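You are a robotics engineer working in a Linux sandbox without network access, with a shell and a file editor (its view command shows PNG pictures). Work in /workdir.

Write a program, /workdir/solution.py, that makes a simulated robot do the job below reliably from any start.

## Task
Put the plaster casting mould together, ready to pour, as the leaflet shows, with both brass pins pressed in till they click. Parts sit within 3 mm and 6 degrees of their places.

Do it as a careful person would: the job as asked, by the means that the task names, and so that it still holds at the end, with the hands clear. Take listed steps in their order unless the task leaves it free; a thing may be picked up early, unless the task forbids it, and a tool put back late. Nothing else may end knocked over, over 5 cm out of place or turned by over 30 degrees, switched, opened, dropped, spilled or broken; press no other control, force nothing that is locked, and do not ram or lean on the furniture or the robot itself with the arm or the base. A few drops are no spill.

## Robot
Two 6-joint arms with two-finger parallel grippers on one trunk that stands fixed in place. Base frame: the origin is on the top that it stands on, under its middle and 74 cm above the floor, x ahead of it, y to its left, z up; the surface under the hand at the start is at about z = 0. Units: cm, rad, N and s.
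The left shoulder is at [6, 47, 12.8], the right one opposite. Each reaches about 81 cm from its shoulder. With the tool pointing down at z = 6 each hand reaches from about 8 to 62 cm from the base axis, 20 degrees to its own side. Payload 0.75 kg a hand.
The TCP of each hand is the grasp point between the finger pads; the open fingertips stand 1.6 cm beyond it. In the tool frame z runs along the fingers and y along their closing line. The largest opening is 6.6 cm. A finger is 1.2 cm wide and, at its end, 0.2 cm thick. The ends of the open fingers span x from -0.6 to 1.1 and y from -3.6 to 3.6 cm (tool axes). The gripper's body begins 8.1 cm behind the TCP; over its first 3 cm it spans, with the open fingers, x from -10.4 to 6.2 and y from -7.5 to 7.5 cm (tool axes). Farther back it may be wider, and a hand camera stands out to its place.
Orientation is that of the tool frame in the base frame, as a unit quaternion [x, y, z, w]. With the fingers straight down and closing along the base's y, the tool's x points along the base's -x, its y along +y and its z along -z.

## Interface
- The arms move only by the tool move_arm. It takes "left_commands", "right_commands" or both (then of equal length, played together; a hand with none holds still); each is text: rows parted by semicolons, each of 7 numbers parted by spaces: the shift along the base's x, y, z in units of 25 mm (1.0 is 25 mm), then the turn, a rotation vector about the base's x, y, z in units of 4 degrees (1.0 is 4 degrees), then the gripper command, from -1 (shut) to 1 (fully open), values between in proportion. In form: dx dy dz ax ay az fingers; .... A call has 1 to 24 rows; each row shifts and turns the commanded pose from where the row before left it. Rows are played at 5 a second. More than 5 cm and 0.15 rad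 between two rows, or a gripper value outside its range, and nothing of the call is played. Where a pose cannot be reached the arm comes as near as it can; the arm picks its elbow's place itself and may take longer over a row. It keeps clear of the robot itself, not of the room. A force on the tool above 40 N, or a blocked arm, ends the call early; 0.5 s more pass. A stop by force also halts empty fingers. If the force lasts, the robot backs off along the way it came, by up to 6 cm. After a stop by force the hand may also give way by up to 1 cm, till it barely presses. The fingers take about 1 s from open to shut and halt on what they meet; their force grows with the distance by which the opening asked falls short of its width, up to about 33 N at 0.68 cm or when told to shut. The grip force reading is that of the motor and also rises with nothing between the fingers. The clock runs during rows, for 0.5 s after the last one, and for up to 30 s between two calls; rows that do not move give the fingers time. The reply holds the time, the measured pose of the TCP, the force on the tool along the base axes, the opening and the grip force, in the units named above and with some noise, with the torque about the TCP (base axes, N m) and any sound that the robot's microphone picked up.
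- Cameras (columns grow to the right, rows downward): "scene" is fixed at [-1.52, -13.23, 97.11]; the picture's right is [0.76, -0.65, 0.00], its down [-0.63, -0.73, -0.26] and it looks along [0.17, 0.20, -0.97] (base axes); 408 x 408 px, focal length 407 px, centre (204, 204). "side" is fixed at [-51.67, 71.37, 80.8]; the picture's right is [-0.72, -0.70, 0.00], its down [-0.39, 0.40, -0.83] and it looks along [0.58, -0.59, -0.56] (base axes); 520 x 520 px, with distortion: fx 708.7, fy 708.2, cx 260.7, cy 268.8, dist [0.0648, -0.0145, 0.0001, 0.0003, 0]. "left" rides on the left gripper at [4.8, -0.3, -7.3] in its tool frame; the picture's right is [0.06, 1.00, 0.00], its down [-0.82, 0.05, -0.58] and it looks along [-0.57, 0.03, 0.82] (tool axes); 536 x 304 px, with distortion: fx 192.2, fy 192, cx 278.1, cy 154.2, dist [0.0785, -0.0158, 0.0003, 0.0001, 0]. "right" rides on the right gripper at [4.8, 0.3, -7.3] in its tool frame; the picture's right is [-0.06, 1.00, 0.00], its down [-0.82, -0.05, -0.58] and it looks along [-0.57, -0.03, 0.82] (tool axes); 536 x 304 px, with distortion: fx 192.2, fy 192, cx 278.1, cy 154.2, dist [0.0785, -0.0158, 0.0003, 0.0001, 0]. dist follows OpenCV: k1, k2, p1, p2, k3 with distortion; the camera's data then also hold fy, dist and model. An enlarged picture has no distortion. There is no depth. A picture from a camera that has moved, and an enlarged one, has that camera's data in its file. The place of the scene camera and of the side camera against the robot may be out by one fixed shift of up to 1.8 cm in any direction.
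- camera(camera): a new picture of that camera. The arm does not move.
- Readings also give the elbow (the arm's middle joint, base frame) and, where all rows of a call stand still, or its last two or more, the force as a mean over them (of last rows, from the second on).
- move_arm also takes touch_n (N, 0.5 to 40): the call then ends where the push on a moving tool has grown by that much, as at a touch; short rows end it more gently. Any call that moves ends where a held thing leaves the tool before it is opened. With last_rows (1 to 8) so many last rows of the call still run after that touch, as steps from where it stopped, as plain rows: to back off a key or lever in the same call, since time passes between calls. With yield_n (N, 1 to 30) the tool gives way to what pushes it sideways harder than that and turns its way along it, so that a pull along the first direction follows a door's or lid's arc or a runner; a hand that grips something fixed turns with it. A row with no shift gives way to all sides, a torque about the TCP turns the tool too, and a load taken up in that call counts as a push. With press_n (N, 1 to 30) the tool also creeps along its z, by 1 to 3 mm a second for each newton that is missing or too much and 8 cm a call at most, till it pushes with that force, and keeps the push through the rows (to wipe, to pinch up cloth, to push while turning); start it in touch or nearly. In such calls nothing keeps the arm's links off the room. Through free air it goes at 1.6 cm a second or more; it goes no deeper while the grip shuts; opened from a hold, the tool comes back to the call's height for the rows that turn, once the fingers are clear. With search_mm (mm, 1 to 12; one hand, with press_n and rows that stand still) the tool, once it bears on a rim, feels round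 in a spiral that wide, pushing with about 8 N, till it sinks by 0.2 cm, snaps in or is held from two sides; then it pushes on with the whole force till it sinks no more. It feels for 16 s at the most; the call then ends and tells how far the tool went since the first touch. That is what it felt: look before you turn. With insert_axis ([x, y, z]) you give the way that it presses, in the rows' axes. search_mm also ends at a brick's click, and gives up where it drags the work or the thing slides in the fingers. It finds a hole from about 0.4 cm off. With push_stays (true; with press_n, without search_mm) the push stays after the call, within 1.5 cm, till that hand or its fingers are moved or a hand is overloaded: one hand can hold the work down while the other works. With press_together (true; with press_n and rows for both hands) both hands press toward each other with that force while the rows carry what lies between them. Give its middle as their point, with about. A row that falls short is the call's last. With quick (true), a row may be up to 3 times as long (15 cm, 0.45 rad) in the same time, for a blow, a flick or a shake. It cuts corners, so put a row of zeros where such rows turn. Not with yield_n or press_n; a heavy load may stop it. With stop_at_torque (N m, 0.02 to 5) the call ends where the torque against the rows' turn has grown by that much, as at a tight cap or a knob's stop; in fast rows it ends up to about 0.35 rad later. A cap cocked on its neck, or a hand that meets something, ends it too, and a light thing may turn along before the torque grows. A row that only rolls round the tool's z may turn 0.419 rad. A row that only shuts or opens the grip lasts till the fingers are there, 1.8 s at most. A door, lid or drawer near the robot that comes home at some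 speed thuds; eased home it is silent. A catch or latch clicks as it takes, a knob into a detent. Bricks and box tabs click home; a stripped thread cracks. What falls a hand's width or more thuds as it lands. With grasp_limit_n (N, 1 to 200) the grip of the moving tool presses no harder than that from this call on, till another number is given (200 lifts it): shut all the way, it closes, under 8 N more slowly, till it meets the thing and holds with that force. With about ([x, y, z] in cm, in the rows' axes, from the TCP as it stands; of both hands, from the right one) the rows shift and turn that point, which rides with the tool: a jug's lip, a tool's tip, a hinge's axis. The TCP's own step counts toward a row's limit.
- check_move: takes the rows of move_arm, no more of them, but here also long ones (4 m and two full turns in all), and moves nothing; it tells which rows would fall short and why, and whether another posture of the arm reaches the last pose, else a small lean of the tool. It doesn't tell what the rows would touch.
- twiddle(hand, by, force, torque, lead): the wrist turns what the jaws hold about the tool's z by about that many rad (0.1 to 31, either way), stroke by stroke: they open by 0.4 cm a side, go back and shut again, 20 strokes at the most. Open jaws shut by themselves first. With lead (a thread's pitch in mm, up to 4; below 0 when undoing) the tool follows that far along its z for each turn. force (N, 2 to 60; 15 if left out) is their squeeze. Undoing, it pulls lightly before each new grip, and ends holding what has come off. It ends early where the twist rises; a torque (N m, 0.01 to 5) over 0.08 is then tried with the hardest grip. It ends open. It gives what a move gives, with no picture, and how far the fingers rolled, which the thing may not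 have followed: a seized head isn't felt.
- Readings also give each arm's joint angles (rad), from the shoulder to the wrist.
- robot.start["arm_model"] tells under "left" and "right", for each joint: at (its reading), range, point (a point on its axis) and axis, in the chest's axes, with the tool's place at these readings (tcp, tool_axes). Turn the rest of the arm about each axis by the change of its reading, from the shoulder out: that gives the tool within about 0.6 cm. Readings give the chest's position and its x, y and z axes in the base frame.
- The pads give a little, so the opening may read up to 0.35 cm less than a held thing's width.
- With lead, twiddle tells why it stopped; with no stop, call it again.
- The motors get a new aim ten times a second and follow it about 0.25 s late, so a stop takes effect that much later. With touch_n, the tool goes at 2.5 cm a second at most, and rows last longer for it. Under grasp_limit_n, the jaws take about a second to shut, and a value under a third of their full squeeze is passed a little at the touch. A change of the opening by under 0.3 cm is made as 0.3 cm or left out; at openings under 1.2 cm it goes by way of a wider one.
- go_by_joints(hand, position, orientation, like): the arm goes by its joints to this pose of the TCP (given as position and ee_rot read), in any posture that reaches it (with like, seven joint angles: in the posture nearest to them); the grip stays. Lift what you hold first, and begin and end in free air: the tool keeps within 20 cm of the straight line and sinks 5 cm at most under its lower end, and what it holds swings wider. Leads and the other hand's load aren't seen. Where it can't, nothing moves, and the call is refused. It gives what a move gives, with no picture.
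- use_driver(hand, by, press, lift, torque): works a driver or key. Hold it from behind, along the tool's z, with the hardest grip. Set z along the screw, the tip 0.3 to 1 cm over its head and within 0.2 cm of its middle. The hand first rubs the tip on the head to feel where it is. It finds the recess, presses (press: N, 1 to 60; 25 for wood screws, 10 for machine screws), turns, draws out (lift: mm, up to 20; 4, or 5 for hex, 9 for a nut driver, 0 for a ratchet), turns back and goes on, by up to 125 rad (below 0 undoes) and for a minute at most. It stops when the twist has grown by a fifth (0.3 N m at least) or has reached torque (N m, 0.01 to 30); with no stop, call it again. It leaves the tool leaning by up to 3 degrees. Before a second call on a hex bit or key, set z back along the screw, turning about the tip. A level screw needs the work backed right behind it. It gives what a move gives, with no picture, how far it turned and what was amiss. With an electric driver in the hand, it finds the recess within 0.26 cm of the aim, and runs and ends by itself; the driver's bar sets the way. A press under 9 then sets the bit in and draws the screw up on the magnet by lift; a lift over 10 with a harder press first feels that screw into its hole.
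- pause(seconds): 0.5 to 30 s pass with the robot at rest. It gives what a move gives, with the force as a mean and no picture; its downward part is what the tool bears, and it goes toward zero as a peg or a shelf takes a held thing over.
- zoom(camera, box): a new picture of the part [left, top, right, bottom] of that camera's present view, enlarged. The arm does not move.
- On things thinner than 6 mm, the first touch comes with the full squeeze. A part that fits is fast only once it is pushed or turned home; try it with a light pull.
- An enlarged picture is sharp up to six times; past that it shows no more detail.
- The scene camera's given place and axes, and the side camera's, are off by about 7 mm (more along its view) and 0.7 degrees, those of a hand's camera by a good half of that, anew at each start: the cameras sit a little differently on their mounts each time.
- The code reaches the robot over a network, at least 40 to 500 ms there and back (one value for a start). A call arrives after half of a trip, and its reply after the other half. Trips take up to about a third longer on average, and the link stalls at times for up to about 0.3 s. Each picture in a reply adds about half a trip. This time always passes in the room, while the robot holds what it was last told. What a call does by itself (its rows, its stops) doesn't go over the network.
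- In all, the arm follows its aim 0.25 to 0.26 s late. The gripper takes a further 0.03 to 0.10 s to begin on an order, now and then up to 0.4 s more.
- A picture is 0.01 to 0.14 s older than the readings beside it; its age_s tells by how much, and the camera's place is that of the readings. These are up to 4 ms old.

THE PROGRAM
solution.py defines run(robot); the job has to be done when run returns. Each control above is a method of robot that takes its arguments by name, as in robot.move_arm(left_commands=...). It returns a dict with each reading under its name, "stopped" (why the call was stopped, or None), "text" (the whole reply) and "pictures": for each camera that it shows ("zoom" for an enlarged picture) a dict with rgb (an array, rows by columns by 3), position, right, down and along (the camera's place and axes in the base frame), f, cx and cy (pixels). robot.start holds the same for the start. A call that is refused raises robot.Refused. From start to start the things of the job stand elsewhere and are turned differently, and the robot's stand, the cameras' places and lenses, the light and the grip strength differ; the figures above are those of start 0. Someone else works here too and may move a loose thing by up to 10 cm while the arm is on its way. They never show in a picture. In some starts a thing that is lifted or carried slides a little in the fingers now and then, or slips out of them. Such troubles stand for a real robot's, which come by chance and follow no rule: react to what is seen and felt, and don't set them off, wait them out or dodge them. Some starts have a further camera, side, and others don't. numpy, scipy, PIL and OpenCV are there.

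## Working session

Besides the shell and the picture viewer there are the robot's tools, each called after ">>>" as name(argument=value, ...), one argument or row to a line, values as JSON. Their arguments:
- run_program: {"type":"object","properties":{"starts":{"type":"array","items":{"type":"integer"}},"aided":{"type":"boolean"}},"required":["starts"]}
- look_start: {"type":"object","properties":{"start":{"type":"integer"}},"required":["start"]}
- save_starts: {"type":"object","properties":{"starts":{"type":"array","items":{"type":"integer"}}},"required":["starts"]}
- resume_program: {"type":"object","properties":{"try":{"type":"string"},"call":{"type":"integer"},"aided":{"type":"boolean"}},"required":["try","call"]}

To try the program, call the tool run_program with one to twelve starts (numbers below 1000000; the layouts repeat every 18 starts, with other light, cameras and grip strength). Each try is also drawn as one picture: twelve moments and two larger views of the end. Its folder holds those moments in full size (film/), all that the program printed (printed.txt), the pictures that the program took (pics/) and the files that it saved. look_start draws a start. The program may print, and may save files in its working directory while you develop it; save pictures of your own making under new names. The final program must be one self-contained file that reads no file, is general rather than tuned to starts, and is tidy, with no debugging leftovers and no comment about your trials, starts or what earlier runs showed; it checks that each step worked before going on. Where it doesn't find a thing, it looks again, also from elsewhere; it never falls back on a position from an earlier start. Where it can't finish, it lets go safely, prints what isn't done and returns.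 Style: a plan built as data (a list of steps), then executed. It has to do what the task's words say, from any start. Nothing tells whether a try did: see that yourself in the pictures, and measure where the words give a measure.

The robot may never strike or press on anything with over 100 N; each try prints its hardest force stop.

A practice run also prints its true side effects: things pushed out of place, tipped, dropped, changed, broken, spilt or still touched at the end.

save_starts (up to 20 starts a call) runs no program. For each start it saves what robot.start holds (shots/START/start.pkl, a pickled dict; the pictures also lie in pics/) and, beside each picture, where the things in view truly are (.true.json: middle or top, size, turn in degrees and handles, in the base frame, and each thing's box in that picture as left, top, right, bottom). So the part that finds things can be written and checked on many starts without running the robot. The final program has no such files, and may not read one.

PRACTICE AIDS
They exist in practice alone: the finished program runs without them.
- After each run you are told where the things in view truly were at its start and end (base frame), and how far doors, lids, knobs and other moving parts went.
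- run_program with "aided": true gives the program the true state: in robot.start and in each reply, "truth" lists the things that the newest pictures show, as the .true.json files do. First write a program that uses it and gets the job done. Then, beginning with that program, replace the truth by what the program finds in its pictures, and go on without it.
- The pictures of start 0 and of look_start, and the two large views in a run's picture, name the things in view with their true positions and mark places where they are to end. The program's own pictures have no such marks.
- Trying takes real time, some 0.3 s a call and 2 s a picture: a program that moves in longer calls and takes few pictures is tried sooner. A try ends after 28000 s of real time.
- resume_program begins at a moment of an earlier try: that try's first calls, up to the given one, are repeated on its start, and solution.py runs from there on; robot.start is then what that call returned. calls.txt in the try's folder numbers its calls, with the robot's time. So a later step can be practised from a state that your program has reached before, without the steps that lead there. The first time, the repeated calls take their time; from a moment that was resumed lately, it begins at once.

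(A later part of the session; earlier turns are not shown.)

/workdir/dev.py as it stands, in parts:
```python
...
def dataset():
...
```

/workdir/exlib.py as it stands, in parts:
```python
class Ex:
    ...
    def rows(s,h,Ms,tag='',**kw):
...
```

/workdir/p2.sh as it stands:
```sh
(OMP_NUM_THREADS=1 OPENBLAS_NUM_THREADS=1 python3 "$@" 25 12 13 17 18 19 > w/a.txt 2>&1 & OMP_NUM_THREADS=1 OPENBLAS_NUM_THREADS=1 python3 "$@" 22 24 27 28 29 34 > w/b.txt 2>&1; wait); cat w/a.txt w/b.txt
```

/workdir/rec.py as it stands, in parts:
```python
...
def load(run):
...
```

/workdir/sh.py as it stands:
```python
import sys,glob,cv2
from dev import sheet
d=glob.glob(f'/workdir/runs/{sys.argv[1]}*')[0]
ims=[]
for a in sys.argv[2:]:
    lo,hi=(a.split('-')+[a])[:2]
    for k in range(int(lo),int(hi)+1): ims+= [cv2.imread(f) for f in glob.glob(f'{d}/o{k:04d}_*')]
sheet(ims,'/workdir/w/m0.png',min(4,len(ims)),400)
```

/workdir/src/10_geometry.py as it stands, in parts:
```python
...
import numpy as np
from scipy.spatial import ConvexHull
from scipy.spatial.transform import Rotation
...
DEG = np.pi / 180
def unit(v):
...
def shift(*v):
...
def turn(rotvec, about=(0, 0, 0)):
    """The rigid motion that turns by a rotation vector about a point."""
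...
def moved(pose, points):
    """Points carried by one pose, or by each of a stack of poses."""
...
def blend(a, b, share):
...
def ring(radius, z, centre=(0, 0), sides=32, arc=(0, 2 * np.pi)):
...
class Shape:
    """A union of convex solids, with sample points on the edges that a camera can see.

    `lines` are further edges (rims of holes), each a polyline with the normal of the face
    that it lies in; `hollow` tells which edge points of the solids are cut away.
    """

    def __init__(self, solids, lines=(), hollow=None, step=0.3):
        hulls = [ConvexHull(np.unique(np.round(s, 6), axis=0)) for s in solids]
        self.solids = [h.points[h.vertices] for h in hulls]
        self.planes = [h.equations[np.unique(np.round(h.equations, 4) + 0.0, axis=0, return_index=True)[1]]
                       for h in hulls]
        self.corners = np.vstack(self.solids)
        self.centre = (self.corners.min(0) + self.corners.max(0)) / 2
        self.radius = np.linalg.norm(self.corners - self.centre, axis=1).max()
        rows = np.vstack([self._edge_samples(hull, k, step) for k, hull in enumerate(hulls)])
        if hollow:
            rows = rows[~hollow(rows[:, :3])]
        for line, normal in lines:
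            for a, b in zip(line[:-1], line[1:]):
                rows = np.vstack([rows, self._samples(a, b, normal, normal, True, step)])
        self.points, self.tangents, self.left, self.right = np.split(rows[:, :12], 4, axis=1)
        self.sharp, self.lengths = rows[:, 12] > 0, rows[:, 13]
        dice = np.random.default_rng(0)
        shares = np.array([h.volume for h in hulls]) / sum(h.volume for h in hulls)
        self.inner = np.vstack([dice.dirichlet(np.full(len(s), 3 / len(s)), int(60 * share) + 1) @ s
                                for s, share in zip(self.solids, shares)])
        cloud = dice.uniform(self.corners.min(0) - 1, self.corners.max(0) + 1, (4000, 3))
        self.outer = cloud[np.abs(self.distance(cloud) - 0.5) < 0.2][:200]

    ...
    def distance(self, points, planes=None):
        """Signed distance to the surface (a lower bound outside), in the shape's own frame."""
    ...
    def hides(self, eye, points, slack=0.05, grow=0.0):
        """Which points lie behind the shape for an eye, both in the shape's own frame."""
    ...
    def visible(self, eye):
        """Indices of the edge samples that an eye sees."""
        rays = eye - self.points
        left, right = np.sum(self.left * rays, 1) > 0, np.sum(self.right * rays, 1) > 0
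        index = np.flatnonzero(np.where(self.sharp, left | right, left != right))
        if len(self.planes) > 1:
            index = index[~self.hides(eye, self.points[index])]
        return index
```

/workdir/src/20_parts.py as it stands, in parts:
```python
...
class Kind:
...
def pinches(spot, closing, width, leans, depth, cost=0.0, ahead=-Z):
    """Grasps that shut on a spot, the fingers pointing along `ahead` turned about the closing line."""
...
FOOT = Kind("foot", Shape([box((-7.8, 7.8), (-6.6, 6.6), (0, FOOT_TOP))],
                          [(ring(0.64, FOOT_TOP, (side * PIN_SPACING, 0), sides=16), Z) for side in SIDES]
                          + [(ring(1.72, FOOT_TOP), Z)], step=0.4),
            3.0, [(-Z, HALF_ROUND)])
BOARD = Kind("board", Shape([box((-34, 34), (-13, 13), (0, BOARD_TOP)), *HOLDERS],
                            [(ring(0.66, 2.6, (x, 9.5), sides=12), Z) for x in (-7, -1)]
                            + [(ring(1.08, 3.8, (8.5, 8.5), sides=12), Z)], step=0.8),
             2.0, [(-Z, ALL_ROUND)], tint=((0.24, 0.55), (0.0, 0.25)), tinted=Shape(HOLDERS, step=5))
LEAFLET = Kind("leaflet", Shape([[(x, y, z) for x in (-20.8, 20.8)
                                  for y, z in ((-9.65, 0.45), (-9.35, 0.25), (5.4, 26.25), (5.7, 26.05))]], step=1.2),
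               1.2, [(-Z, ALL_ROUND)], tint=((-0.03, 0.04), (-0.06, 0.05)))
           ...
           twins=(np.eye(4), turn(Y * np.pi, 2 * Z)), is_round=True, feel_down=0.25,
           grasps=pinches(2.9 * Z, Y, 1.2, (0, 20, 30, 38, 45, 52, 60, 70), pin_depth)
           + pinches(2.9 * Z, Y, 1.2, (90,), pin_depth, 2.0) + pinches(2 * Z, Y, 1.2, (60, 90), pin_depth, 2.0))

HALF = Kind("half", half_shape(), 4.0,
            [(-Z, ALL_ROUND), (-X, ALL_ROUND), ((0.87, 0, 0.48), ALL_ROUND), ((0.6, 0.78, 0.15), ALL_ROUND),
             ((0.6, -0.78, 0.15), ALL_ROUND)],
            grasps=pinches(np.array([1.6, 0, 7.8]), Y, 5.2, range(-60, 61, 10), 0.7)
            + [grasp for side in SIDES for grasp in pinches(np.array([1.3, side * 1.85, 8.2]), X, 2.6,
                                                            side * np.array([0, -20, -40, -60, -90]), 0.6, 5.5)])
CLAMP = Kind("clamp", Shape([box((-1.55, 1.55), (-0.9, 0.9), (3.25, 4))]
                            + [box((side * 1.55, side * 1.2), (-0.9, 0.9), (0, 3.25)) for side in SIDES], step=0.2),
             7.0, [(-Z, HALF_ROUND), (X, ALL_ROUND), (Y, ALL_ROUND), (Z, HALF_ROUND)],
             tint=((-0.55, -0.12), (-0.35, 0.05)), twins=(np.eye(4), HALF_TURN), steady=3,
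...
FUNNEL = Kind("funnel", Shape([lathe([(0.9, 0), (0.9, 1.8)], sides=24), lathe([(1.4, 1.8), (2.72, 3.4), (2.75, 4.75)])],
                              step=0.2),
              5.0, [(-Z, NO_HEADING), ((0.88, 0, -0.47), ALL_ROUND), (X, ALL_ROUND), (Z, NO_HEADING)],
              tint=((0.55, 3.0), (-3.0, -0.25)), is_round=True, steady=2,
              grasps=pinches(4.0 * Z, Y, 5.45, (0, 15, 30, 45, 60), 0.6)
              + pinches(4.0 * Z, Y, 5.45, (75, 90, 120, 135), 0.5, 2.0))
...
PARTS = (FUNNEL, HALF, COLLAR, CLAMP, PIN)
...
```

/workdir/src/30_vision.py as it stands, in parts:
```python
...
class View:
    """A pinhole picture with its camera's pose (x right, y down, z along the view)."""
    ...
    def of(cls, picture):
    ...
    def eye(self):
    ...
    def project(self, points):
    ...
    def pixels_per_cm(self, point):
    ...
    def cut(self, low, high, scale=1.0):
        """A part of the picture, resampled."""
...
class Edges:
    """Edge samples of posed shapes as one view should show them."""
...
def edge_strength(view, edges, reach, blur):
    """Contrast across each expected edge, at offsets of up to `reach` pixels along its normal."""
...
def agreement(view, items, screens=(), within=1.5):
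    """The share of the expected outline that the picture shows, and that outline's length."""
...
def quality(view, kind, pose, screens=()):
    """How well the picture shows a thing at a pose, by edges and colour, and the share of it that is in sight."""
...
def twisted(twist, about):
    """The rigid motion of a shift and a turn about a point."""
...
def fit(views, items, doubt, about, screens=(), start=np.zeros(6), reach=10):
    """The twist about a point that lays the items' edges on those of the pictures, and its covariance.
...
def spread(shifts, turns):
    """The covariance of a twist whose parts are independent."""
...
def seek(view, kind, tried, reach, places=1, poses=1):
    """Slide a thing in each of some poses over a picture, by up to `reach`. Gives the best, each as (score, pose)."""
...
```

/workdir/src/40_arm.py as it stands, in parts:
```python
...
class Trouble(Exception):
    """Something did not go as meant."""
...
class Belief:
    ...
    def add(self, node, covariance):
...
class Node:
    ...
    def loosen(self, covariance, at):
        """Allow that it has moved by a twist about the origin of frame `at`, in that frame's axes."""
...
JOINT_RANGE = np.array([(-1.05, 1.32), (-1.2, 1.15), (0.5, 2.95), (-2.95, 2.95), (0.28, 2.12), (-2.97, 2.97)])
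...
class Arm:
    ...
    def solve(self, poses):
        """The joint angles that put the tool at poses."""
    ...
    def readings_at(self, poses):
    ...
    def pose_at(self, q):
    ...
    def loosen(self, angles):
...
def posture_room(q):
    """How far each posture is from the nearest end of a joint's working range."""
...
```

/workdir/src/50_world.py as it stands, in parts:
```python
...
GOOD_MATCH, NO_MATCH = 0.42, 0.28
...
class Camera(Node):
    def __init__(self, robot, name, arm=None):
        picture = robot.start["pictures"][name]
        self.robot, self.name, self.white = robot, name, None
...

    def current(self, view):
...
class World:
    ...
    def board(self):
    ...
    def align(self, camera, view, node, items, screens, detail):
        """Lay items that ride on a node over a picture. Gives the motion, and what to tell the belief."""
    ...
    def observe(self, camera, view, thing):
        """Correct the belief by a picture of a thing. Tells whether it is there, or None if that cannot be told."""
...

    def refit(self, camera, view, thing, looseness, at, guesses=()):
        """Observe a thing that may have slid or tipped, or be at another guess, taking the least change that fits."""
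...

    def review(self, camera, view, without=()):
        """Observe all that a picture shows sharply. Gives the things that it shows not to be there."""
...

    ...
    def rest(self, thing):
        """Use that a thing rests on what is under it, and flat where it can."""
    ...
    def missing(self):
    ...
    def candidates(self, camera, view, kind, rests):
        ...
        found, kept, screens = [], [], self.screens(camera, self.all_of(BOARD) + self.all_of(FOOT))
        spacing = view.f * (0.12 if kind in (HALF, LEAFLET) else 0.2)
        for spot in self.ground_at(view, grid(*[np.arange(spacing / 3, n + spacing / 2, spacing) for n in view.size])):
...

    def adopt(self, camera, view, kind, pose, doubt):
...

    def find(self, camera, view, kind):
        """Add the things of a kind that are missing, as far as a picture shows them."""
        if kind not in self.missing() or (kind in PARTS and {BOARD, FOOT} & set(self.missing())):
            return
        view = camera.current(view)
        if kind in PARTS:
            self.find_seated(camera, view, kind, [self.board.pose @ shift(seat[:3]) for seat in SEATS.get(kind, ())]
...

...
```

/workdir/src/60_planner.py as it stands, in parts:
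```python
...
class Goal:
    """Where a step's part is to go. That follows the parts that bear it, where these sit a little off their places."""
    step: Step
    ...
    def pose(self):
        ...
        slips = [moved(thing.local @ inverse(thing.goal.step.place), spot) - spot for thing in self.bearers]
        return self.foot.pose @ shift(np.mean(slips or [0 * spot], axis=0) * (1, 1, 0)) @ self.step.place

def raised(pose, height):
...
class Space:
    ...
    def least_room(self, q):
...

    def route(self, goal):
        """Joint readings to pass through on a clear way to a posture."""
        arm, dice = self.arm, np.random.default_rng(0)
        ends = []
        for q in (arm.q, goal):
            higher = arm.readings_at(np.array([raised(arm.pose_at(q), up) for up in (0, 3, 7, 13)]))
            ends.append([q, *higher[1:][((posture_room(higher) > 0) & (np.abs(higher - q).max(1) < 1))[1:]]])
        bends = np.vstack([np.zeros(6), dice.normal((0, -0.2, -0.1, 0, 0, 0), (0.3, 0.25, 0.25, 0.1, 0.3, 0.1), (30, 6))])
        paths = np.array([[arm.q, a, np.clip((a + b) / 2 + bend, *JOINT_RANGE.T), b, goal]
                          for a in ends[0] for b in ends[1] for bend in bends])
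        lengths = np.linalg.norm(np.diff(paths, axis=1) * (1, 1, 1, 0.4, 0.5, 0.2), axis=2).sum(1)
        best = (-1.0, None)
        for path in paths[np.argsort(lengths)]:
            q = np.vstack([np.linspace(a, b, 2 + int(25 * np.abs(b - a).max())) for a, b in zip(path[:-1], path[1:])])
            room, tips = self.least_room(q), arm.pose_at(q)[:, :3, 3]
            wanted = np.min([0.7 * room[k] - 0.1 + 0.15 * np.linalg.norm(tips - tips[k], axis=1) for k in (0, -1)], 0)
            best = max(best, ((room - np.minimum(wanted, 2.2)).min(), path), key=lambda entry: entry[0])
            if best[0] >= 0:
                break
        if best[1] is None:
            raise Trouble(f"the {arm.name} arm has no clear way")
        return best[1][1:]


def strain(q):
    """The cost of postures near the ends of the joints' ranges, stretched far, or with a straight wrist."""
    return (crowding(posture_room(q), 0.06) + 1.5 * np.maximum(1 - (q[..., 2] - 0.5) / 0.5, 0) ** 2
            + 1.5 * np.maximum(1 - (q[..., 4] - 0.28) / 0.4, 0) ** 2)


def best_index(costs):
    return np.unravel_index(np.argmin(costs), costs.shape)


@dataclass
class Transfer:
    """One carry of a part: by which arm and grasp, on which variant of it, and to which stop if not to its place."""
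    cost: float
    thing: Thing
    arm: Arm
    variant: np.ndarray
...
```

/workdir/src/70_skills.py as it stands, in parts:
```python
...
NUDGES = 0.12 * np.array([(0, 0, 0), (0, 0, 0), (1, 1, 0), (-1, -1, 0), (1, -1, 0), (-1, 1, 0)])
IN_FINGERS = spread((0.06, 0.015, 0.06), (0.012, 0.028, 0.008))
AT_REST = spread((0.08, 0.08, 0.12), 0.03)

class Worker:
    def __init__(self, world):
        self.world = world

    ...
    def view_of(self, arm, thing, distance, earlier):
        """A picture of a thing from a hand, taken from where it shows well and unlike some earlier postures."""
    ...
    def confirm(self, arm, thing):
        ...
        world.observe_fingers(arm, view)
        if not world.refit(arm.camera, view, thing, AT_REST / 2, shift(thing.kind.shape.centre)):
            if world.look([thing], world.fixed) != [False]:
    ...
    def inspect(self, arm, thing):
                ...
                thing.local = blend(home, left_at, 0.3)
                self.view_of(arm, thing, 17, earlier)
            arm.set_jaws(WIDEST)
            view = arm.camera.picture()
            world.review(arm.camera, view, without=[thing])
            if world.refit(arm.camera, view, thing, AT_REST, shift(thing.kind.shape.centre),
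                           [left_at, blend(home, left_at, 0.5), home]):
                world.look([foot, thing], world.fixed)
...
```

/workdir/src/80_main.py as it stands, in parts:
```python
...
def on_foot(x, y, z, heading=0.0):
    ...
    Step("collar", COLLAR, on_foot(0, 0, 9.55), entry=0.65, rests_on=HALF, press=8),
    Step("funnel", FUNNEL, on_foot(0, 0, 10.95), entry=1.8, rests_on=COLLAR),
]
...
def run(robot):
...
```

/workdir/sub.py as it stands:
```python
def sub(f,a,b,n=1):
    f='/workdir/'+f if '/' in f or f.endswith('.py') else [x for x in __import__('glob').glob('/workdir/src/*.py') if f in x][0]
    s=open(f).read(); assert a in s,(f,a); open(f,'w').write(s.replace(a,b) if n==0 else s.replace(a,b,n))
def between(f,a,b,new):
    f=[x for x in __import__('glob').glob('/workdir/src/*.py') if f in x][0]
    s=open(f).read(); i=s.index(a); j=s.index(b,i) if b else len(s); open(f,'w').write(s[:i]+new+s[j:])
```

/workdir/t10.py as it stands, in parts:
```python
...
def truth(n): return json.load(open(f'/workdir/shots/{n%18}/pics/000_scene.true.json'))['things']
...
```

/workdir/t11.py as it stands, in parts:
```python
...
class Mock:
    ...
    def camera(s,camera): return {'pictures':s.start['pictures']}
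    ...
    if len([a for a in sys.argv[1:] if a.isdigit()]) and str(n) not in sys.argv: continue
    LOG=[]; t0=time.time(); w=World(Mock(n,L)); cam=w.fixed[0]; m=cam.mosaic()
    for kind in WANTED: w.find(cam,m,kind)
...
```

View /workdir/w/m0.png

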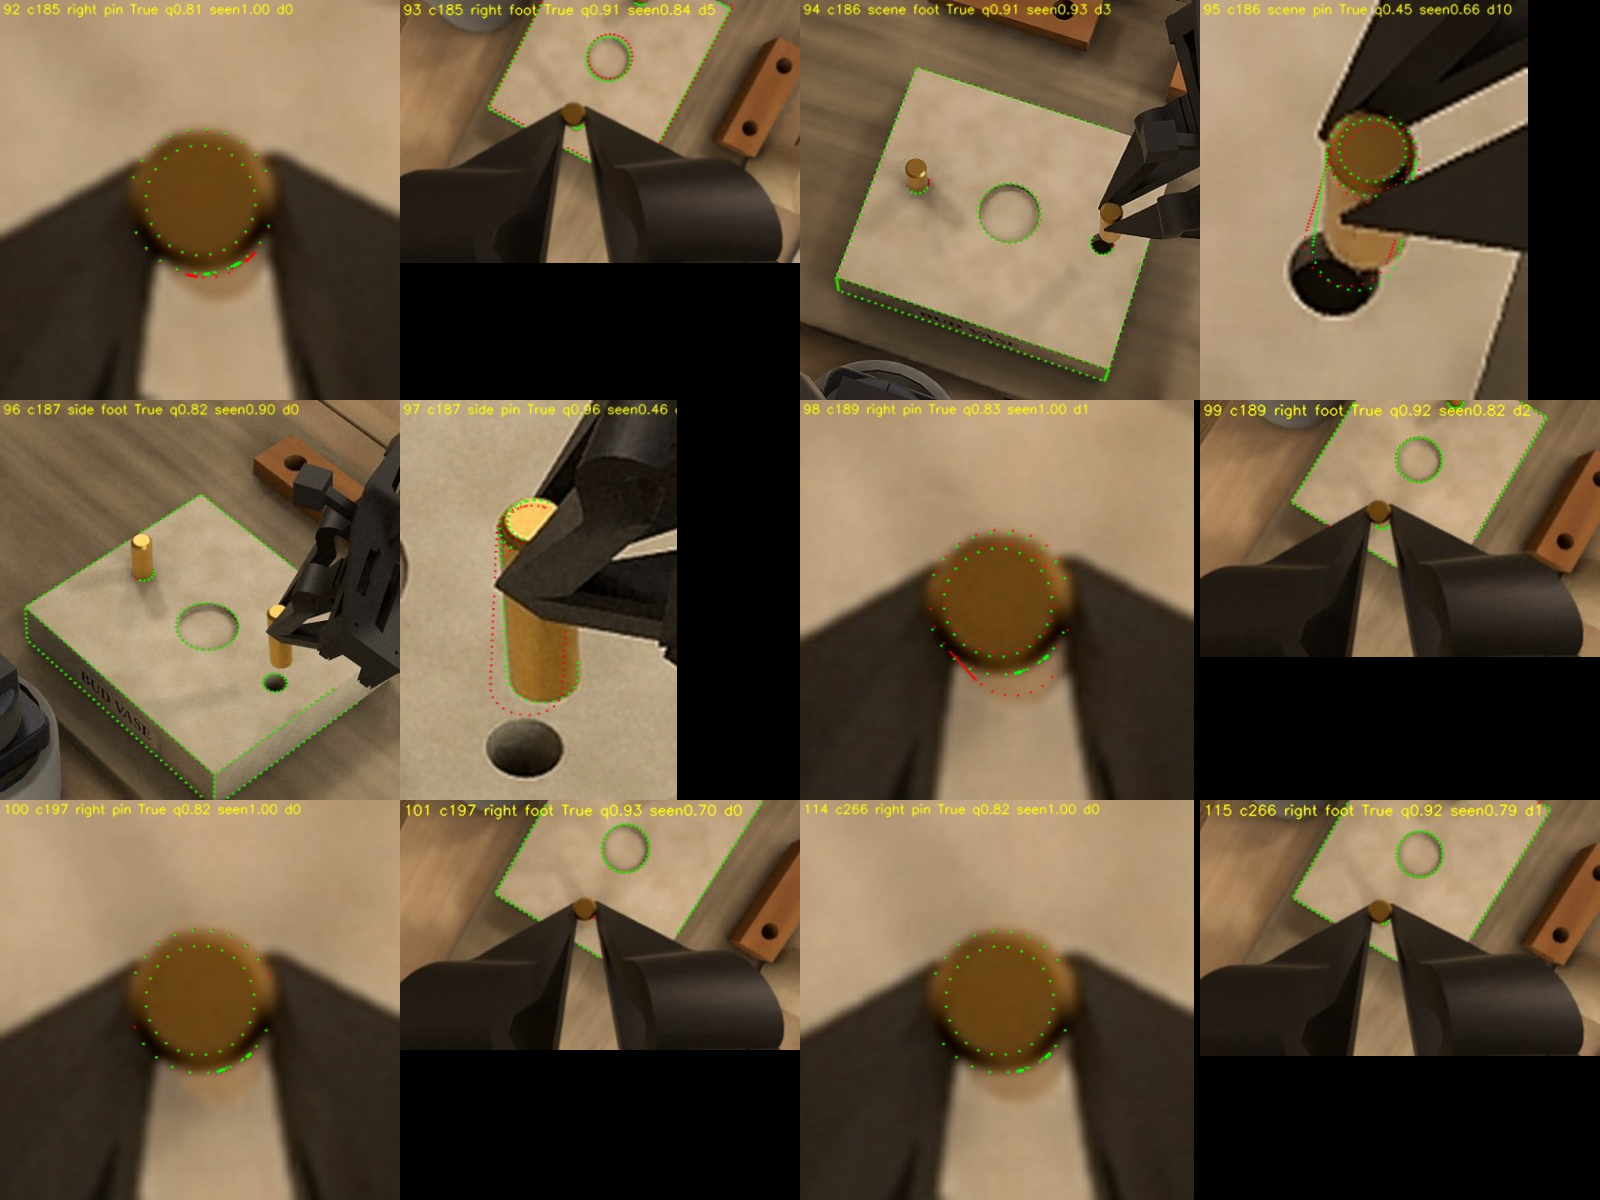

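```bash
cd /workdir && sed -n '975,1033p' runs/017_start3/log.txt | sed 's/  */ /g; s/ sd \[.*//' | grep -v "None\|jaws\|identify\|pin\|clamp\|half" | cut -c1-260; python3 - <<'E'
import json
for n in (1,3,4):
  for t in json.load(open(f'/workdir/shots/{n}/pics/000_scene.true.json'))['things']:
    if 'funnel' in t['name'] or 'collar' in t['name']: print({k:v for k,v in t.items() if k!='box'})
E
grep "funnel\|collar" runs/017_start3/log.txt | grep -v None | tail -12 | cut -c1-100; ls runs/017_start3/film
```

```text
 957 1275.8 > travel right P([16.5 -4. 24.4] z[-0.22 0.17 -0.96] x[-0.67 0.69 0.28])
 959 1278.2 o464 fingers 0.95 w6.59 [-0. 0.2 0.1] offsets [ -1. 9. -4. -39. 12. 41.]
 959 1278.2 o465 right funnel True q0.83 seen0.90 d1 mm [ 0.3 -0.2 0.4] deg [ 0.5 -0. 0.2]
 959 1278.2 o466 right foot True q0.90 seen0.16 d0 mm [ 0.1 -0. 0.1] deg [-0. -0. 0.]
 961 1281.6 settle 2 calls miss mm [-1.3 -0.5 -1. ] 0.4deg
 962 1281.6 o469 right funnel True q0.87 seen0.89 d2 mm [-0.1 0.4 -0.2] deg [0.5 0.1 0.3]
 963 1282.9 settle 1 calls miss mm [-0.1 0.1 1.6] 0.2deg
 969 1290.0 push 1.35 lim 4 -> 1.30 -1,0,-1.4|1,1,3 -1,1,-1.9|1,1,3 -3,1,-7.5|0,0,2 -2,3,-9.1|1,2,3 -3,3,-11.1|1,1,2 -3,3,-12.4|1,1,3
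 972 1293.9 o470 right funnel True q0.83 seen1.00 d0 mm [0.3 0.7 0.1] deg [-0.8 -0.2 1.2]
 972 1293.9 > put right G([15.12 -2.61 14.86])
 972 1293.9 > travel right P([15.5 -3. 23.4] z[-0.18 0.21 -0.96] x[-0.66 0.7 0.27])
 974 1295.4 o471 right funnel True q0.82 seen1.00 d0 mm [-0.1 -0. 0.1] deg [ 0.5 -0.2 0.2]
 974 1295.4 o472 right foot True q0.94 seen0.16 d0 mm [-0.1 -0.2 -0. ] deg [-0. 0. 0.1]
 975 1295.4 o474 scene foot True q0.88 seen0.26 d1 mm [-0.1 0.3 0. ] deg [ 0. -0. 0.1]
 975 1295.4 o475 scene collar True q0.70 seen0.23 d5 mm [-0.4 -0.6 0. ] deg [-0. 0. -0.2]
 975 1295.4 o476 scene funnel True q0.66 seen0.80 d2 mm [-0. 0.4 0.5] deg [ 0.2 0.9 -0.1]
 976 1295.4 o477 side foot True q0.76 seen0.18 d1 mm [-0. 0.3 0.1] deg [-0.1 -0. 0. ]
 976 1295.4 o478 side collar True q0.77 seen0.72 d3 mm [-0.1 -0.4 -0.3] deg [ 0. -0. 0.]
 976 1295.4 o479 side funnel True q0.78 seen0.21 d6 mm [ 0.6 -0.2 -0.5] deg [-0. -1.6 0. ]
 978 1298.7 settle 2 calls miss mm [-0.4 -0.1 -1. ] 0.2deg
 979 1298.7 o480 right funnel True q0.83 seen1.00 d0 mm [-0.1 -0. 0.1] deg [0.1 0.1 0.2]
 979 1298.7 o481 right foot True q0.94 seen0.16 d0 mm [0. 0.1 0. ] deg [ 0. -0. 0.]
 981 1301.4 settle 2 calls miss mm [-0.3 0.1 -0.3] 0.4deg
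 982 1301.4 o483 right funnel True q0.83 seen1.00 d0 mm [-0. -0. 0.] deg [0. 0.1 0.1]
 982 1301.4 o484 right foot True q0.92 seen0.16 d1 mm [0.2 0.2 0. ] deg [ 0. -0. 0.]
 990 1311.1 settle 8 calls miss mm [-0.4 -0.3 -2.3] 0.9deg
1003 1326.2 push 2.42 lim 5 -> 2.01 -0,-1,-3.6|3,8,2 -0,-0,-5.6|2,6,2 0,-0,-8.0|2,7,2 0,-0,-9.7|2,7,2 0,-1,-11.4|2,7,2 0,-1,-13.4|2,7,2 1,-0,-14.4|2,6,2 1,0,-14.7|1,5,2 1,-1,-16.4|1,3,2 1,-1,-18.2|1,4,2 1,-1,-19.9|2,4,3 1,-1,-20.1|2,5,7 1,-1,-20.0|1,1,0
1003 1326.2 > let_go right foot@[15.1 -2.7 2.5]
1006 1331.6 > inspect right funnel@[15.2 -2.8 17.2]
1007 1331.6 o486 right foot True q0.89 seen0.16 d0 mm [-0. -0.1 0.1] deg [-0. 0. 0.]
1007 1331.6 o489 right funnel True q0.83 seen0.90 d3 mm [ 0.1 -1.7 -0.6] deg [ 2.1 0.1 -0.2]
1008 1331.6 o490 scene foot True q0.88 seen0.30 d1 mm [0. 0.2 0.1] deg [0. 0. 0.1]
1008 1331.6 o491 scene funnel True q0.77 seen0.90 d8 mm [-0.4 0.1 0.2] deg [-1. 3.5 0.5]
1009 1331.6 o492 side foot True q0.78 seen0.18 d1 mm [-0.1 0.2 0. ] deg [-0.1 -0. 0. ]
1009 1331.6 o493 side funnel True q0.88 seen0.87 d8 mm [ 0. 0. -0.5] deg [-1.6 -1.1 0.3]
1009 1331.6 SITS funnel [-1.4 1.5 -1.7] 2.8deg
{'name': 'plaster collar', 'centre': [26.1, -18.8, 2.8], 'size': [5.4, 5.4, 3.2], 'yaw': -171.0, 'tilt': 0, 'foot_top_z': [1.2, 4.4]}
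{'name': 'slip funnel', 'centre': [29.2, -26.2, 3.6], 'size': [5.6, 5.3, 4.8], 'yaw': -174.0, 'tilt': 0, 'foot_top_z': [1.2, 6.0]}
{'name': 'plaster collar', 'centre': [33.5, -3.5, 2.4], 'size': [5.4, 5.4, 3.2], 'yaw': 82.0, 'tilt': 19, 'foot_top_z': [-0.1, 4.9]}
{'name': 'slip funnel', 'centre': [29.0, -26.1, 3.6], 'size': [5.6, 5.3, 4.8], 'yaw': -161.0, 'tilt': 0, 'foot_top_z': [1.2, 6.0]}
{'name': 'plaster collar', 'centre': [29.7, -19.5, 2.8], 'size': [5.4, 5.4, 3.2], 'yaw': -96.0, 'tilt': 0, 'foot_top_z': [1.2, 4.4]}
{'name': 'slip funnel', 'centre': [27.5, -11.0, 4.2], 'size': [5.6, 5.3, 4.8], 'yaw': -90.0, 'tilt': 0, 'foot_top_z': [1.8, 6.6]}
 976 1295.4     o479 side funnel True q0.78 seen0.21 d6 mm [ 0.6 -0.2 -0.5] deg [-0.  -1.6  0. ] sd 
 979 1298.7     o480 right funnel True q0.83 seen1.00 d0 mm [-0.1 -0.   0.1] deg [0.1 0.1 0.2] sd [0
 982 1301.4     o483 right funnel True q0.83 seen1.00 d0 mm [-0. -0.  0.] deg [0.  0.1 0.1] sd [0.1 
1006 1331.6     > inspect right funnel@[15.2 -2.8 17.2]
1007 1331.6       o489 right funnel True q0.83 seen0.90 d3 mm [ 0.1 -1.7 -0.6] deg [ 2.1  0.1 -0.2] 
1008 1331.6       o491 scene funnel True q0.77 seen0.90 d8 mm [-0.4  0.1  0.2] deg [-1.   3.5  0.5] 
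1009 1331.6       o493 side funnel True q0.88 seen0.87 d8 mm [ 0.   0.  -0.5] deg [-1.6 -1.1  0.3] s
1009 1331.6     SITS funnel [-1.4  1.5 -1.7] 2.8deg
1021 1339.4     o495 scene funnel True q0.76 seen0.90 d1 mm [-0.  -0.2  0. ] deg [0.1 0.2 0.1] sd [0
1021 1339.4     o497 scene collar True q0.64 seen0.03 d7 mm [ 0.2 -0.7  0.1] deg [-0. -0.  0.] sd [0
1021 1339.4 END funnel@[15.  -2.8 17.1] [-0.14  0.29 13.59]
1021 1339.4 END collar@[15.1 -2.6 15. ] [ 0.07  0.09 12.33]
00_0s.png
01_47s.png
02_106s.png
03_150s.png
04_241s.png
05_332s.png
06_499s.png
07_683s.png
08_841s.png
09_987s.png
10_1219s.png
11_1340s.png
```

```bash
cd /workdir && python3 sh.py 017_start3 464-465 470-471 475-476 478-479 489 491 493 495
```

```text
(no output)
```

View /workdir/w/m0.png

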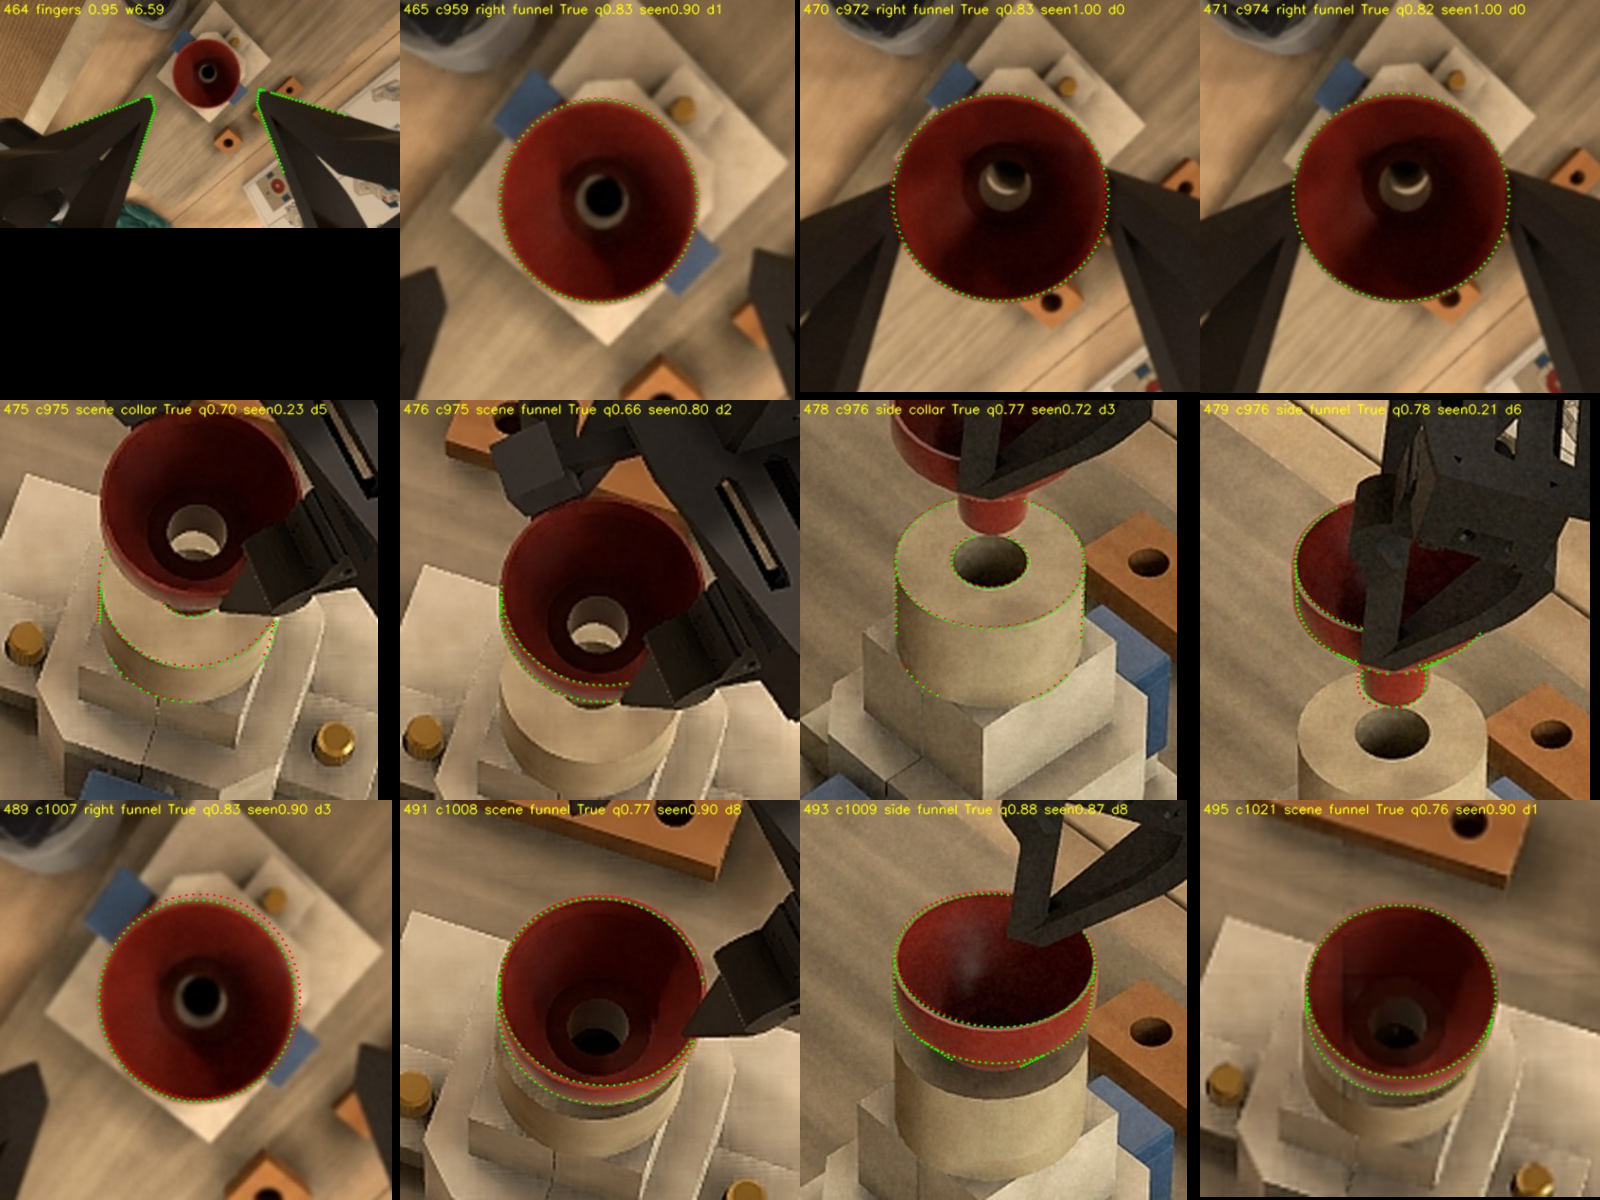

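```bash
cd /workdir && python3 - <<'E'
import pickle
R=pickle.load(open('runs/017_start3/rec.pkl','rb'))
for n in (97,123,457,544,592,661,726,768,807,852,901,957,1009):
    for k in range(n,n-5,-1):
        T=R[k][2].get('truth')
        if T:
            T=T['things'] if isinstance(T,dict) else T
            out=[f"{t['name'].split()[-1]}{t['centre']}t{t['tilt']}y{t['yaw']:.0f}" for t in T if abs(t['centre'][0]-15)<7 and abs(t['centre'][1]+2.5)<7 and 'board' not in t['name'] and ('pin' not in t['name'] or n<200) and ('half' not in t['name'] or n<600) and ('clamp' not in t['name'] or n<770)]
            print(n,k,' '.join(out)); break
E
```

```text
97 97 foot[15.0, -2.5, 2.6]t0y-90 pin[14.9, 2.9, 5.2]t2y-29
123 123 foot[15.0, -2.5, 2.6]t0y-90 pin[15.0, 2.9, 4.6]t1y-29
457 457 foot[15.0, -2.5, 2.6]t0y-90 half[14.9, 1.1, 9.1]t0y90
544 544 foot[15.0, -2.4, 2.6]t0y-90 half[15.0, -5.8, 9.1]t0y-89 half[14.9, 1.2, 9.1]t0y91
592 592 foot[15.0, -2.4, 2.6]t0y-90 half[15.0, -5.8, 9.1]t0y-89 half[15.0, 1.2, 9.1]t0y91 clamp[9.6, -2.4, 7.8]t0y91
661 661 foot[15.0, -2.4, 2.6]t0y-90 clamp[20.3, -2.3, 7.8]t0y90 clamp[9.6, -2.4, 7.8]t0y91
726 726 foot[15.0, -2.4, 2.6]t0y-90 clamp[20.1, -2.5, 7.8]t0y90 clamp[9.6, -2.4, 7.8]t0y90
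768 768 foot[15.0, -2.4, 2.6]t0y-90 clamp[20.1, -2.4, 7.8]t0y90 clamp[9.6, -2.4, 7.8]t0y90 collar[15.0, -2.2, 15.1]t0y180
807 807 foot[15.0, -2.4, 2.6]t0y-90 collar[14.9, -2.3, 15.1]t0y-179
852 852 foot[15.0, -2.4, 2.6]t0y-90 collar[14.9, -2.3, 15.1]t0y-179 funnel[14.8, -2.2, 17.1]t0y147
901 901 foot[15.0, -2.4, 2.6]t0y-90 collar[14.9, -2.5, 15.1]t0y179 funnel[14.9, -2.6, 17.1]t0y149
957 957 foot[15.0, -2.4, 2.6]t0y-90 collar[14.9, -2.5, 15.1]t0y180 funnel[14.8, -2.5, 17.1]t0y161
1009 1009 foot[15.0, -2.4, 2.6]t0y-90 collar[14.9, -2.5, 15.1]t0y179 funnel[14.9, -2.7, 17.1]t0y159
```

```bash
cd /workdir && cat > t21.py <<'E'
from dev import *
from t10 import truth
acc=0; rs=np.arange(.6,1.6,.04); zs=np.arange(0,3.2,.1); n_=0
for d,L in dataset():
    n=int(d.split('start')[1]); t=[t for t in truth(n) if t['name']=='slip funnel'][0]
    if t['tilt']>1: continue
    for tag,c,r in L:
        if isinstance(tag,tuple) and 'funnel' in str(tag[1]) and tag[0]=='scene':
            v=View.of(r['pictures']['zoom']); P=shift(np.array(t['centre'])-(0,0,2.4))
            s,P=max(seek(v,Kind('f',FUNNEL.shape,5.,[]),[P],3.5),key=lambda e:e[0]); v=v.cut((0,0),v.size,20/v.pixels_per_cm(P[:3,3]))
            tw,_=fit([v],[(FUNNEL.shape,P)],spread((.5,.5,.01),.001),P[:3,3],reach=8); P=twisted(tw,P[:3,3])@P
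            S=np.zeros((len(rs),len(zs)))
            for i,r_ in enumerate(rs):
                for j,z in enumerate(zs):
                    p=moved(P,ring(r_,z,sides=48)); px=v.project(p[:-1]); run=unit(v.project(p[1:])-np.roll(px,1,0))
                    e=Edges(p[:-1],px,run[:,::-1]*(1,-1),np.ones(48)); o,a,b=edge_strength(v,e,1,1.0); S[i,j]=np.percentile(a[:,len(o)//2],35)
            i,j=np.unravel_index(S.argmax(),S.shape); print(n,round(agreement(v,[(FUNNEL.shape,P)])[0],2),rs[i].round(2),zs[j].round(1),S.max().round(2),'elev',np.degrees(np.arcsin(unit(v.eye-P[:3,3])[2])).round())
E
python3 t21.py
```

```text
25 0.84 0.8 2.2 0.38 elev 64.0
12 0.81 0.8 2.1 0.4 elev 67.0
19 0.83 0.8 2.2 0.34 elev 67.0
22 0.81 0.8 2.4 0.36 elev 72.0
24 0.75 0.84 2.1 0.2 elev 61.0
27 0.7 0.8 2.4 0.29 elev 69.0
28 0.73 0.8 2.1 0.3 elev 60.0
34 0.83 0.64 0.9 0.38 elev 78.0
```

```bash
cd /workdir && cat > e1.py <<'E'
from sub import *
# --- bore ring
sub('10_','''    that it lies in; `hollow` tells which edge points of the solids are cut away.
    """

    def __init__(self, solids, lines=(), hollow=None, step=0.3):''','''    that it lies in; `hollow` tells which edge points of the solids are cut away; lines that lie
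    deep inside show through the `mouth`, a level circle given by its radius and height.
    """

    def __init__(self, solids, lines=(), hollow=None, mouth=None, step=0.3):''')
sub('10_','''        self.sharp, self.lengths = rows[:, 12] > 0, rows[:, 13]
''','''        self.sharp, self.lengths = rows[:, 12] > 0, rows[:, 13]
        self.mouth, self.sunk = mouth, self.distance(self.points) < -0.2
''')
sub('10_','''            index = index[~self.hides(eye, self.points[index])]
        return index''','''            index = index[~self.hides(eye, self.points[index])]
        if self.mouth and eye[2] > self.mouth[1]:
            crossings = self.points + rays * (self.mouth[1] - self.points[:, 2:]) / rays[:, 2:]
            index = np.r_[index, np.flatnonzero(self.sunk & (np.hypot(*crossings.T[:2]) < self.mouth[0]))]
        return index''')
sub('20_','''                              step=0.2),
              5.0,''','''                              [(ring(0.8, 2.2), Z)], mouth=(2.5, 4.75), step=0.2),
              5.0,''')
sub('20_','''grasps=pinches(2.9 * Z, Y, 1.2, (0, 20, 30, 38, 45, 52, 60, 70), pin_depth)
           + pinches(2.9 * Z, Y, 1.2, (90,), pin_depth, 2.0) + pinches(2 * Z, Y, 1.2, (60, 90), pin_depth, 2.0))''',
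'''grasps=pinches(2.9 * Z, Y, 1.2, (0, 10, 47, 54, 61, 70), pin_depth)
           + pinches(2.9 * Z, Y, 1.2, (20, 30, 39, 90), pin_depth, 2.0) + pinches(2 * Z, Y, 1.2, (60, 90), pin_depth, 2.0))''')
sub('80_','on_foot(0, 0, 10.95), entry=1.8','on_foot(0, 0, 10.75), entry=2.0')
# --- refit levels
between('50_','    def refit(','    def review(','''    def refit(self, camera, view, thing, leeways, at, guesses=()):
        """Observe a thing that may have slid or tipped, or be at another guess, taking the least leeway that fits."""
        screens, known, options = self.screens(camera, [thing]), self.belief.covariance, []
        for (level, leeway), (rank, guess) in itertools.product(enumerate(leeways), enumerate([thing.local, *guesses])):
            thing.local, self.belief.covariance = guess, known.copy()
            thing.loosen(leeway, thing.pose @ at)
            motion, news = self.align(camera, view, thing, [thing.item], screens, thing.kind.detail)
            sound = motion is not None and news[2] @ np.linalg.solve(news[1], news[2]) < 25
            score = quality(view, thing.kind, motion @ thing.pose, screens)[0] if sound else 0.0
            options.append((max(score, GOOD_MATCH) - 0.04 * level - 0.03 * (rank > 0), guess, self.belief.covariance))
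        _, thing.local, self.belief.covariance = max(options, key=lambda option: option[0])
        return self.observe(camera, view, thing)

''')
between('70_','IN_FINGERS =','\n\nclass Worker','''IN_FINGERS = [spread((0.06, 0.015, 0.06), (0.012, 0.028, 0.008)) * scale ** 2 for scale in (0.3, 1, 4, 9)]
AT_REST = [spread((0.06, 0.06, 0.08), 0.02) * scale ** 2 for scale in (1, 4, 10)]
SEATED = [spread(0.1, (0.004, 0.004, 0.03)), *AT_REST]
''')
sub('70_','AT_REST / 2, shift','AT_REST, shift')
sub('70_','''world.refit(arm.camera, view, thing, AT_REST, shift(thing.kind.shape.centre),
                           [left_at, blend(home, left_at, 0.5), home]):''','''world.refit(arm.camera, view, thing, SEATED, shift(thing.kind.shape.centre),
                           [left_at, blend(home, left_at, 0.5)]):''')
sub('70_','''                self.view_of(arm, thing, 17, earlier)
''','''                self.view_of(arm, thing, 17, earlier)
                thing.local = home
''')
sub('60_','''"""Where a step's part is to go. That follows the parts that bear it, where these sit a little off their places."""''',
'''"""Where a step's part is to go: halfway between its place and where the parts that bear it would have it."""''')
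sub('60_','axis=0) * (1, 1, 0)) @ self.step.place','axis=0) * (0.5, 0.5, 0)) @ self.step.place')
# --- route
between('60_','    def route(','def strain(','''    def route(self, goal):
        """Joint readings to pass through on a clear way to a posture, with as wide a berth as can be had."""
        arm, dice, ends = self.arm, np.random.default_rng(0), np.array([self.arm.q, goal])
        poses, rooms = arm.pose_at(ends), self.least_room(ends)
        higher = arm.readings_at(np.vstack([raised(poses, up) for up in (3, 7, 13)]))
        anchors = np.vstack([ends, higher[posture_room(higher) > 0]])
        a, b = dice.choice(anchors, (2, 240))
        strays = dice.normal((0, -0.7, -0.4, 0, 0, 0), (1, 1, 1, 0.5, 1, 0.5), a.shape) * dice.uniform(0, 0.5, (240, 1))
        stations = np.clip(a + (b - a) * np.clip(dice.uniform(-0.4, 1.4, a.shape), 0, 1) + strays, *JOINT_RANGE.T)

        def is_clear(q):
            away = np.linalg.norm(arm.pose_at(q)[:, None, :3, 3] - poses[:, :3, 3], axis=2)
            wanted = np.min(np.minimum(rooms, 0.7 * rooms) - 0.1 + 0.07 * berth * away, axis=1)
            return self.least_room(q) >= np.minimum(wanted, berth)

        for berth in (2.4, 1.4, 0.7):
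            inner = np.vstack([anchors[2:], stations])
            path = shortest_path(np.vstack([ends, inner[is_clear(inner)]]), is_clear)
            if path is not None:
                return path
        raise Trouble(f"the {arm.name} arm has no clear way")


def shortest_path(stations, is_clear):
    """The stations to pass from the first to the second, trying straight legs between them as they are needed."""
    lengths = np.linalg.norm((stations[:, None] - stations) * (1, 1, 1, 0.4, 0.5, 0.2), axis=2)
    lengths, tried = (lengths + 0.1) ** 1.1, set()
    for _ in range(600):
        distances, toward = dijkstra(lengths, indices=1, return_predecessors=True)
        if np.isinf(distances[0]):
            break
        path = [0]
        while path[-1] != 1:
            path.append(toward[path[-1]])
        for i, j in set(zip(path[:-1], path[1:])) - tried:
            tried.add((i, j))
            a, b = stations[[i, j]]
            if not is_clear(np.linspace(a, b, 2 + int(30 * np.abs(b - a).max()))).all():
                lengths[i, j] = lengths[j, i] = np.inf
        if np.isfinite(lengths[path[:-1], path[1:]]).all():
            return stations[path[1:]]
    return None


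''')
sub('10_','from scipy.spatial import ConvexHull','from scipy.sparse.csgraph import dijkstra\nfrom scipy.spatial import ConvexHull')
# --- leaflet
sub('50_','''    def find(self, camera, view, kind):
        """Add the things of a kind that are missing, as far as a picture shows them."""
        if kind not in self.missing() or (kind in PARTS and {BOARD, FOOT} & set(self.missing())):
            return
        view = camera.current(view)
''','''    def find_leaflet(self, camera, view):
        """The leaflet stands behind the board and faces it."""
        tried = [self.board.pose @ shift(0, 29, 0) @ turn(Z * heading) for heading in np.arange(-25, 26, 2.5) * DEG]
        options = []
        for _, pose in seek(view, LEAFLET, tried, 20, places=3, poses=3):
            about = moved(pose, LEAFLET.shape.centre)
            twist, _ = fit([view], [(LEAFLET.shape, pose)], spread((1, 1, 0.3), (0.008, 0.008, 0.04)), about, reach=12)
            pose = twisted(twist, about) @ pose
            options.append((quality(view, LEAFLET, pose, self.screens(camera))[0], pose))
        score, pose = max(options, key=lambda option: option[0], default=(0.0, None))
        if score > NO_MATCH:
            self.rest(self.adopt(camera, view, LEAFLET, pose, 1.0))

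    def find(self, camera, view, kind):
        """Add the things of a kind that are missing, as far as a picture shows them."""
        if kind not in self.missing() or (kind not in (BOARD, FOOT) and {BOARD, FOOT} & set(self.missing())):
            return
        view = camera.current(view)
        if kind is LEAFLET:
            return self.find_leaflet(camera, view)
''')
sub('50_','(0.12 if kind in (HALF, LEAFLET) else 0.2)','(0.12 if kind is HALF else 0.2)')
E
python3 e1.py && sed -i 's/w=World(Mock(n,L))/w=World(Mock(n,L),[])/' t11.py && time sh p2.sh t11.py noside
```

```text
25 1 17s fo74 bo68 fu93 ha68 ha12 ha18 ha53 ha24 ha18 ha20 co80 cl80 cl80 pi81 []
12 1 23s fo89 bo63 fu90 ha63 ha53 ha21 ha18 ha17 ha16 ha26 co82 cl79 cl47 cl45 cl49 cl49 cl65 cl62 cl49 cl49 cl29 cl10 pi71 pi76 pi74 pi0 pi0 pi74 pi33 pi0 ['clamp:17.6cm tilt 23/90', 'pin:23.8cm tilt 90/90']
13 1 19s fo86 bo69 fu71 fu74 ha61 ha57 co80 cl90 cl82 pi74 pi69 pi77 ['leaflet:3.0cm tilt 0/0', 'collar:0.6cm tilt 16/0']
17 1 18s fo80 bo74 fu76 ha66 ha27 ha20 ha23 ha16 ha63 co66 co76 cl83 cl80 pi82 pi68 pi72 ['foot:1.1cm tilt 2/0', 'board:1.1cm tilt 0/0', 'leaflet:2.6cm tilt 0/0', 'half:1.2cm tilt 1/0', 'half:1.3cm tilt 13/11', 'collar:1.4cm tilt 2/0', 'funnel:1.3cm tilt 77/81', 'clamp:1.2cm tilt 90/90', 'clamp:1.1cm tilt 0/0', 'pin:1.2cm tilt 90/90']
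18 1 19s fo85 bo70 fu78 ha60 ha59 co69 co79 cl75 cl79 pi77 pi80 []
19 1 38s fo85 bo59 fu87 ha30 ha71 ha23 ha11 ha20 ha23 ha21 ha29 ha18 ha24 ha26 ha14 ha23 ha15 ha54 ha29 ha50 ha40 ha38 ha23 ha42 co85 cl78 cl46 cl43 cl43 cl41 cl38 cl55 cl45 cl40 cl51 cl37 pi70 pi77 pi67 pi88 ['half:42.1cm tilt 14/10', 'clamp:21.4cm tilt 0/90']
22 1 18s fo90 bo56 ha64 ha63 co66 co78 cl86 cl80 pi77 pi0 pi21 pi0 ['pin:11.9cm tilt 90/90']
24 1 18s fo83 bo60 fu84 ha64 ha59 co79 cl85 cl73 pi75 pi0 pi0 pi0 pi0 pi0 pi0 ['pin:31.5cm tilt 90/90']
27 1 20s fo77 bo65 fu89 ha69 ha59 co74 cl78 cl83 pi80 pi75 []
28 1 34s fo77 bo70 fu23 fu0 ha59 ha17 ha21 ha14 ha10 ha23 ha21 ha17 ha43 ha7 ha12 ha33 ha24 ha19 ha13 ha53 ha50 ha23 ha38 ha19 ha50 ha27 co58 co70 cl76 cl12 cl19 cl25 cl23 cl0 pi79 pi68 pi66 pi45 pi37 pi41 pi68 pi64 pi35 pi0 ['board:1.1cm tilt 0/0', 'leaflet:1.2cm tilt 1/0', 'half:38.2cm tilt 1/12', 'half:1.2cm tilt 1/0', 'collar:1.2cm tilt 3/0', 'funnel:MISSING', 'clamp:27.1cm tilt 3/108', 'clamp:1.1cm tilt 3/0', 'pin:2.3cm tilt 8/90']
29 1 19s fo73 bo64 fu77 ha55 ha59 ha24 ha22 ha29 ha12 ha14 co76 cl84 cl78 pi81 pi69 pi86 []
34 1 17s fo78 bo68 fu81 ha66 ha53 ha27 ha17 ha26 ha17 ha25 co82 cl78 cl78 pi78 pi79 []
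real	2m15.132s
user	4m12.716s
sys	0m4.362s
```

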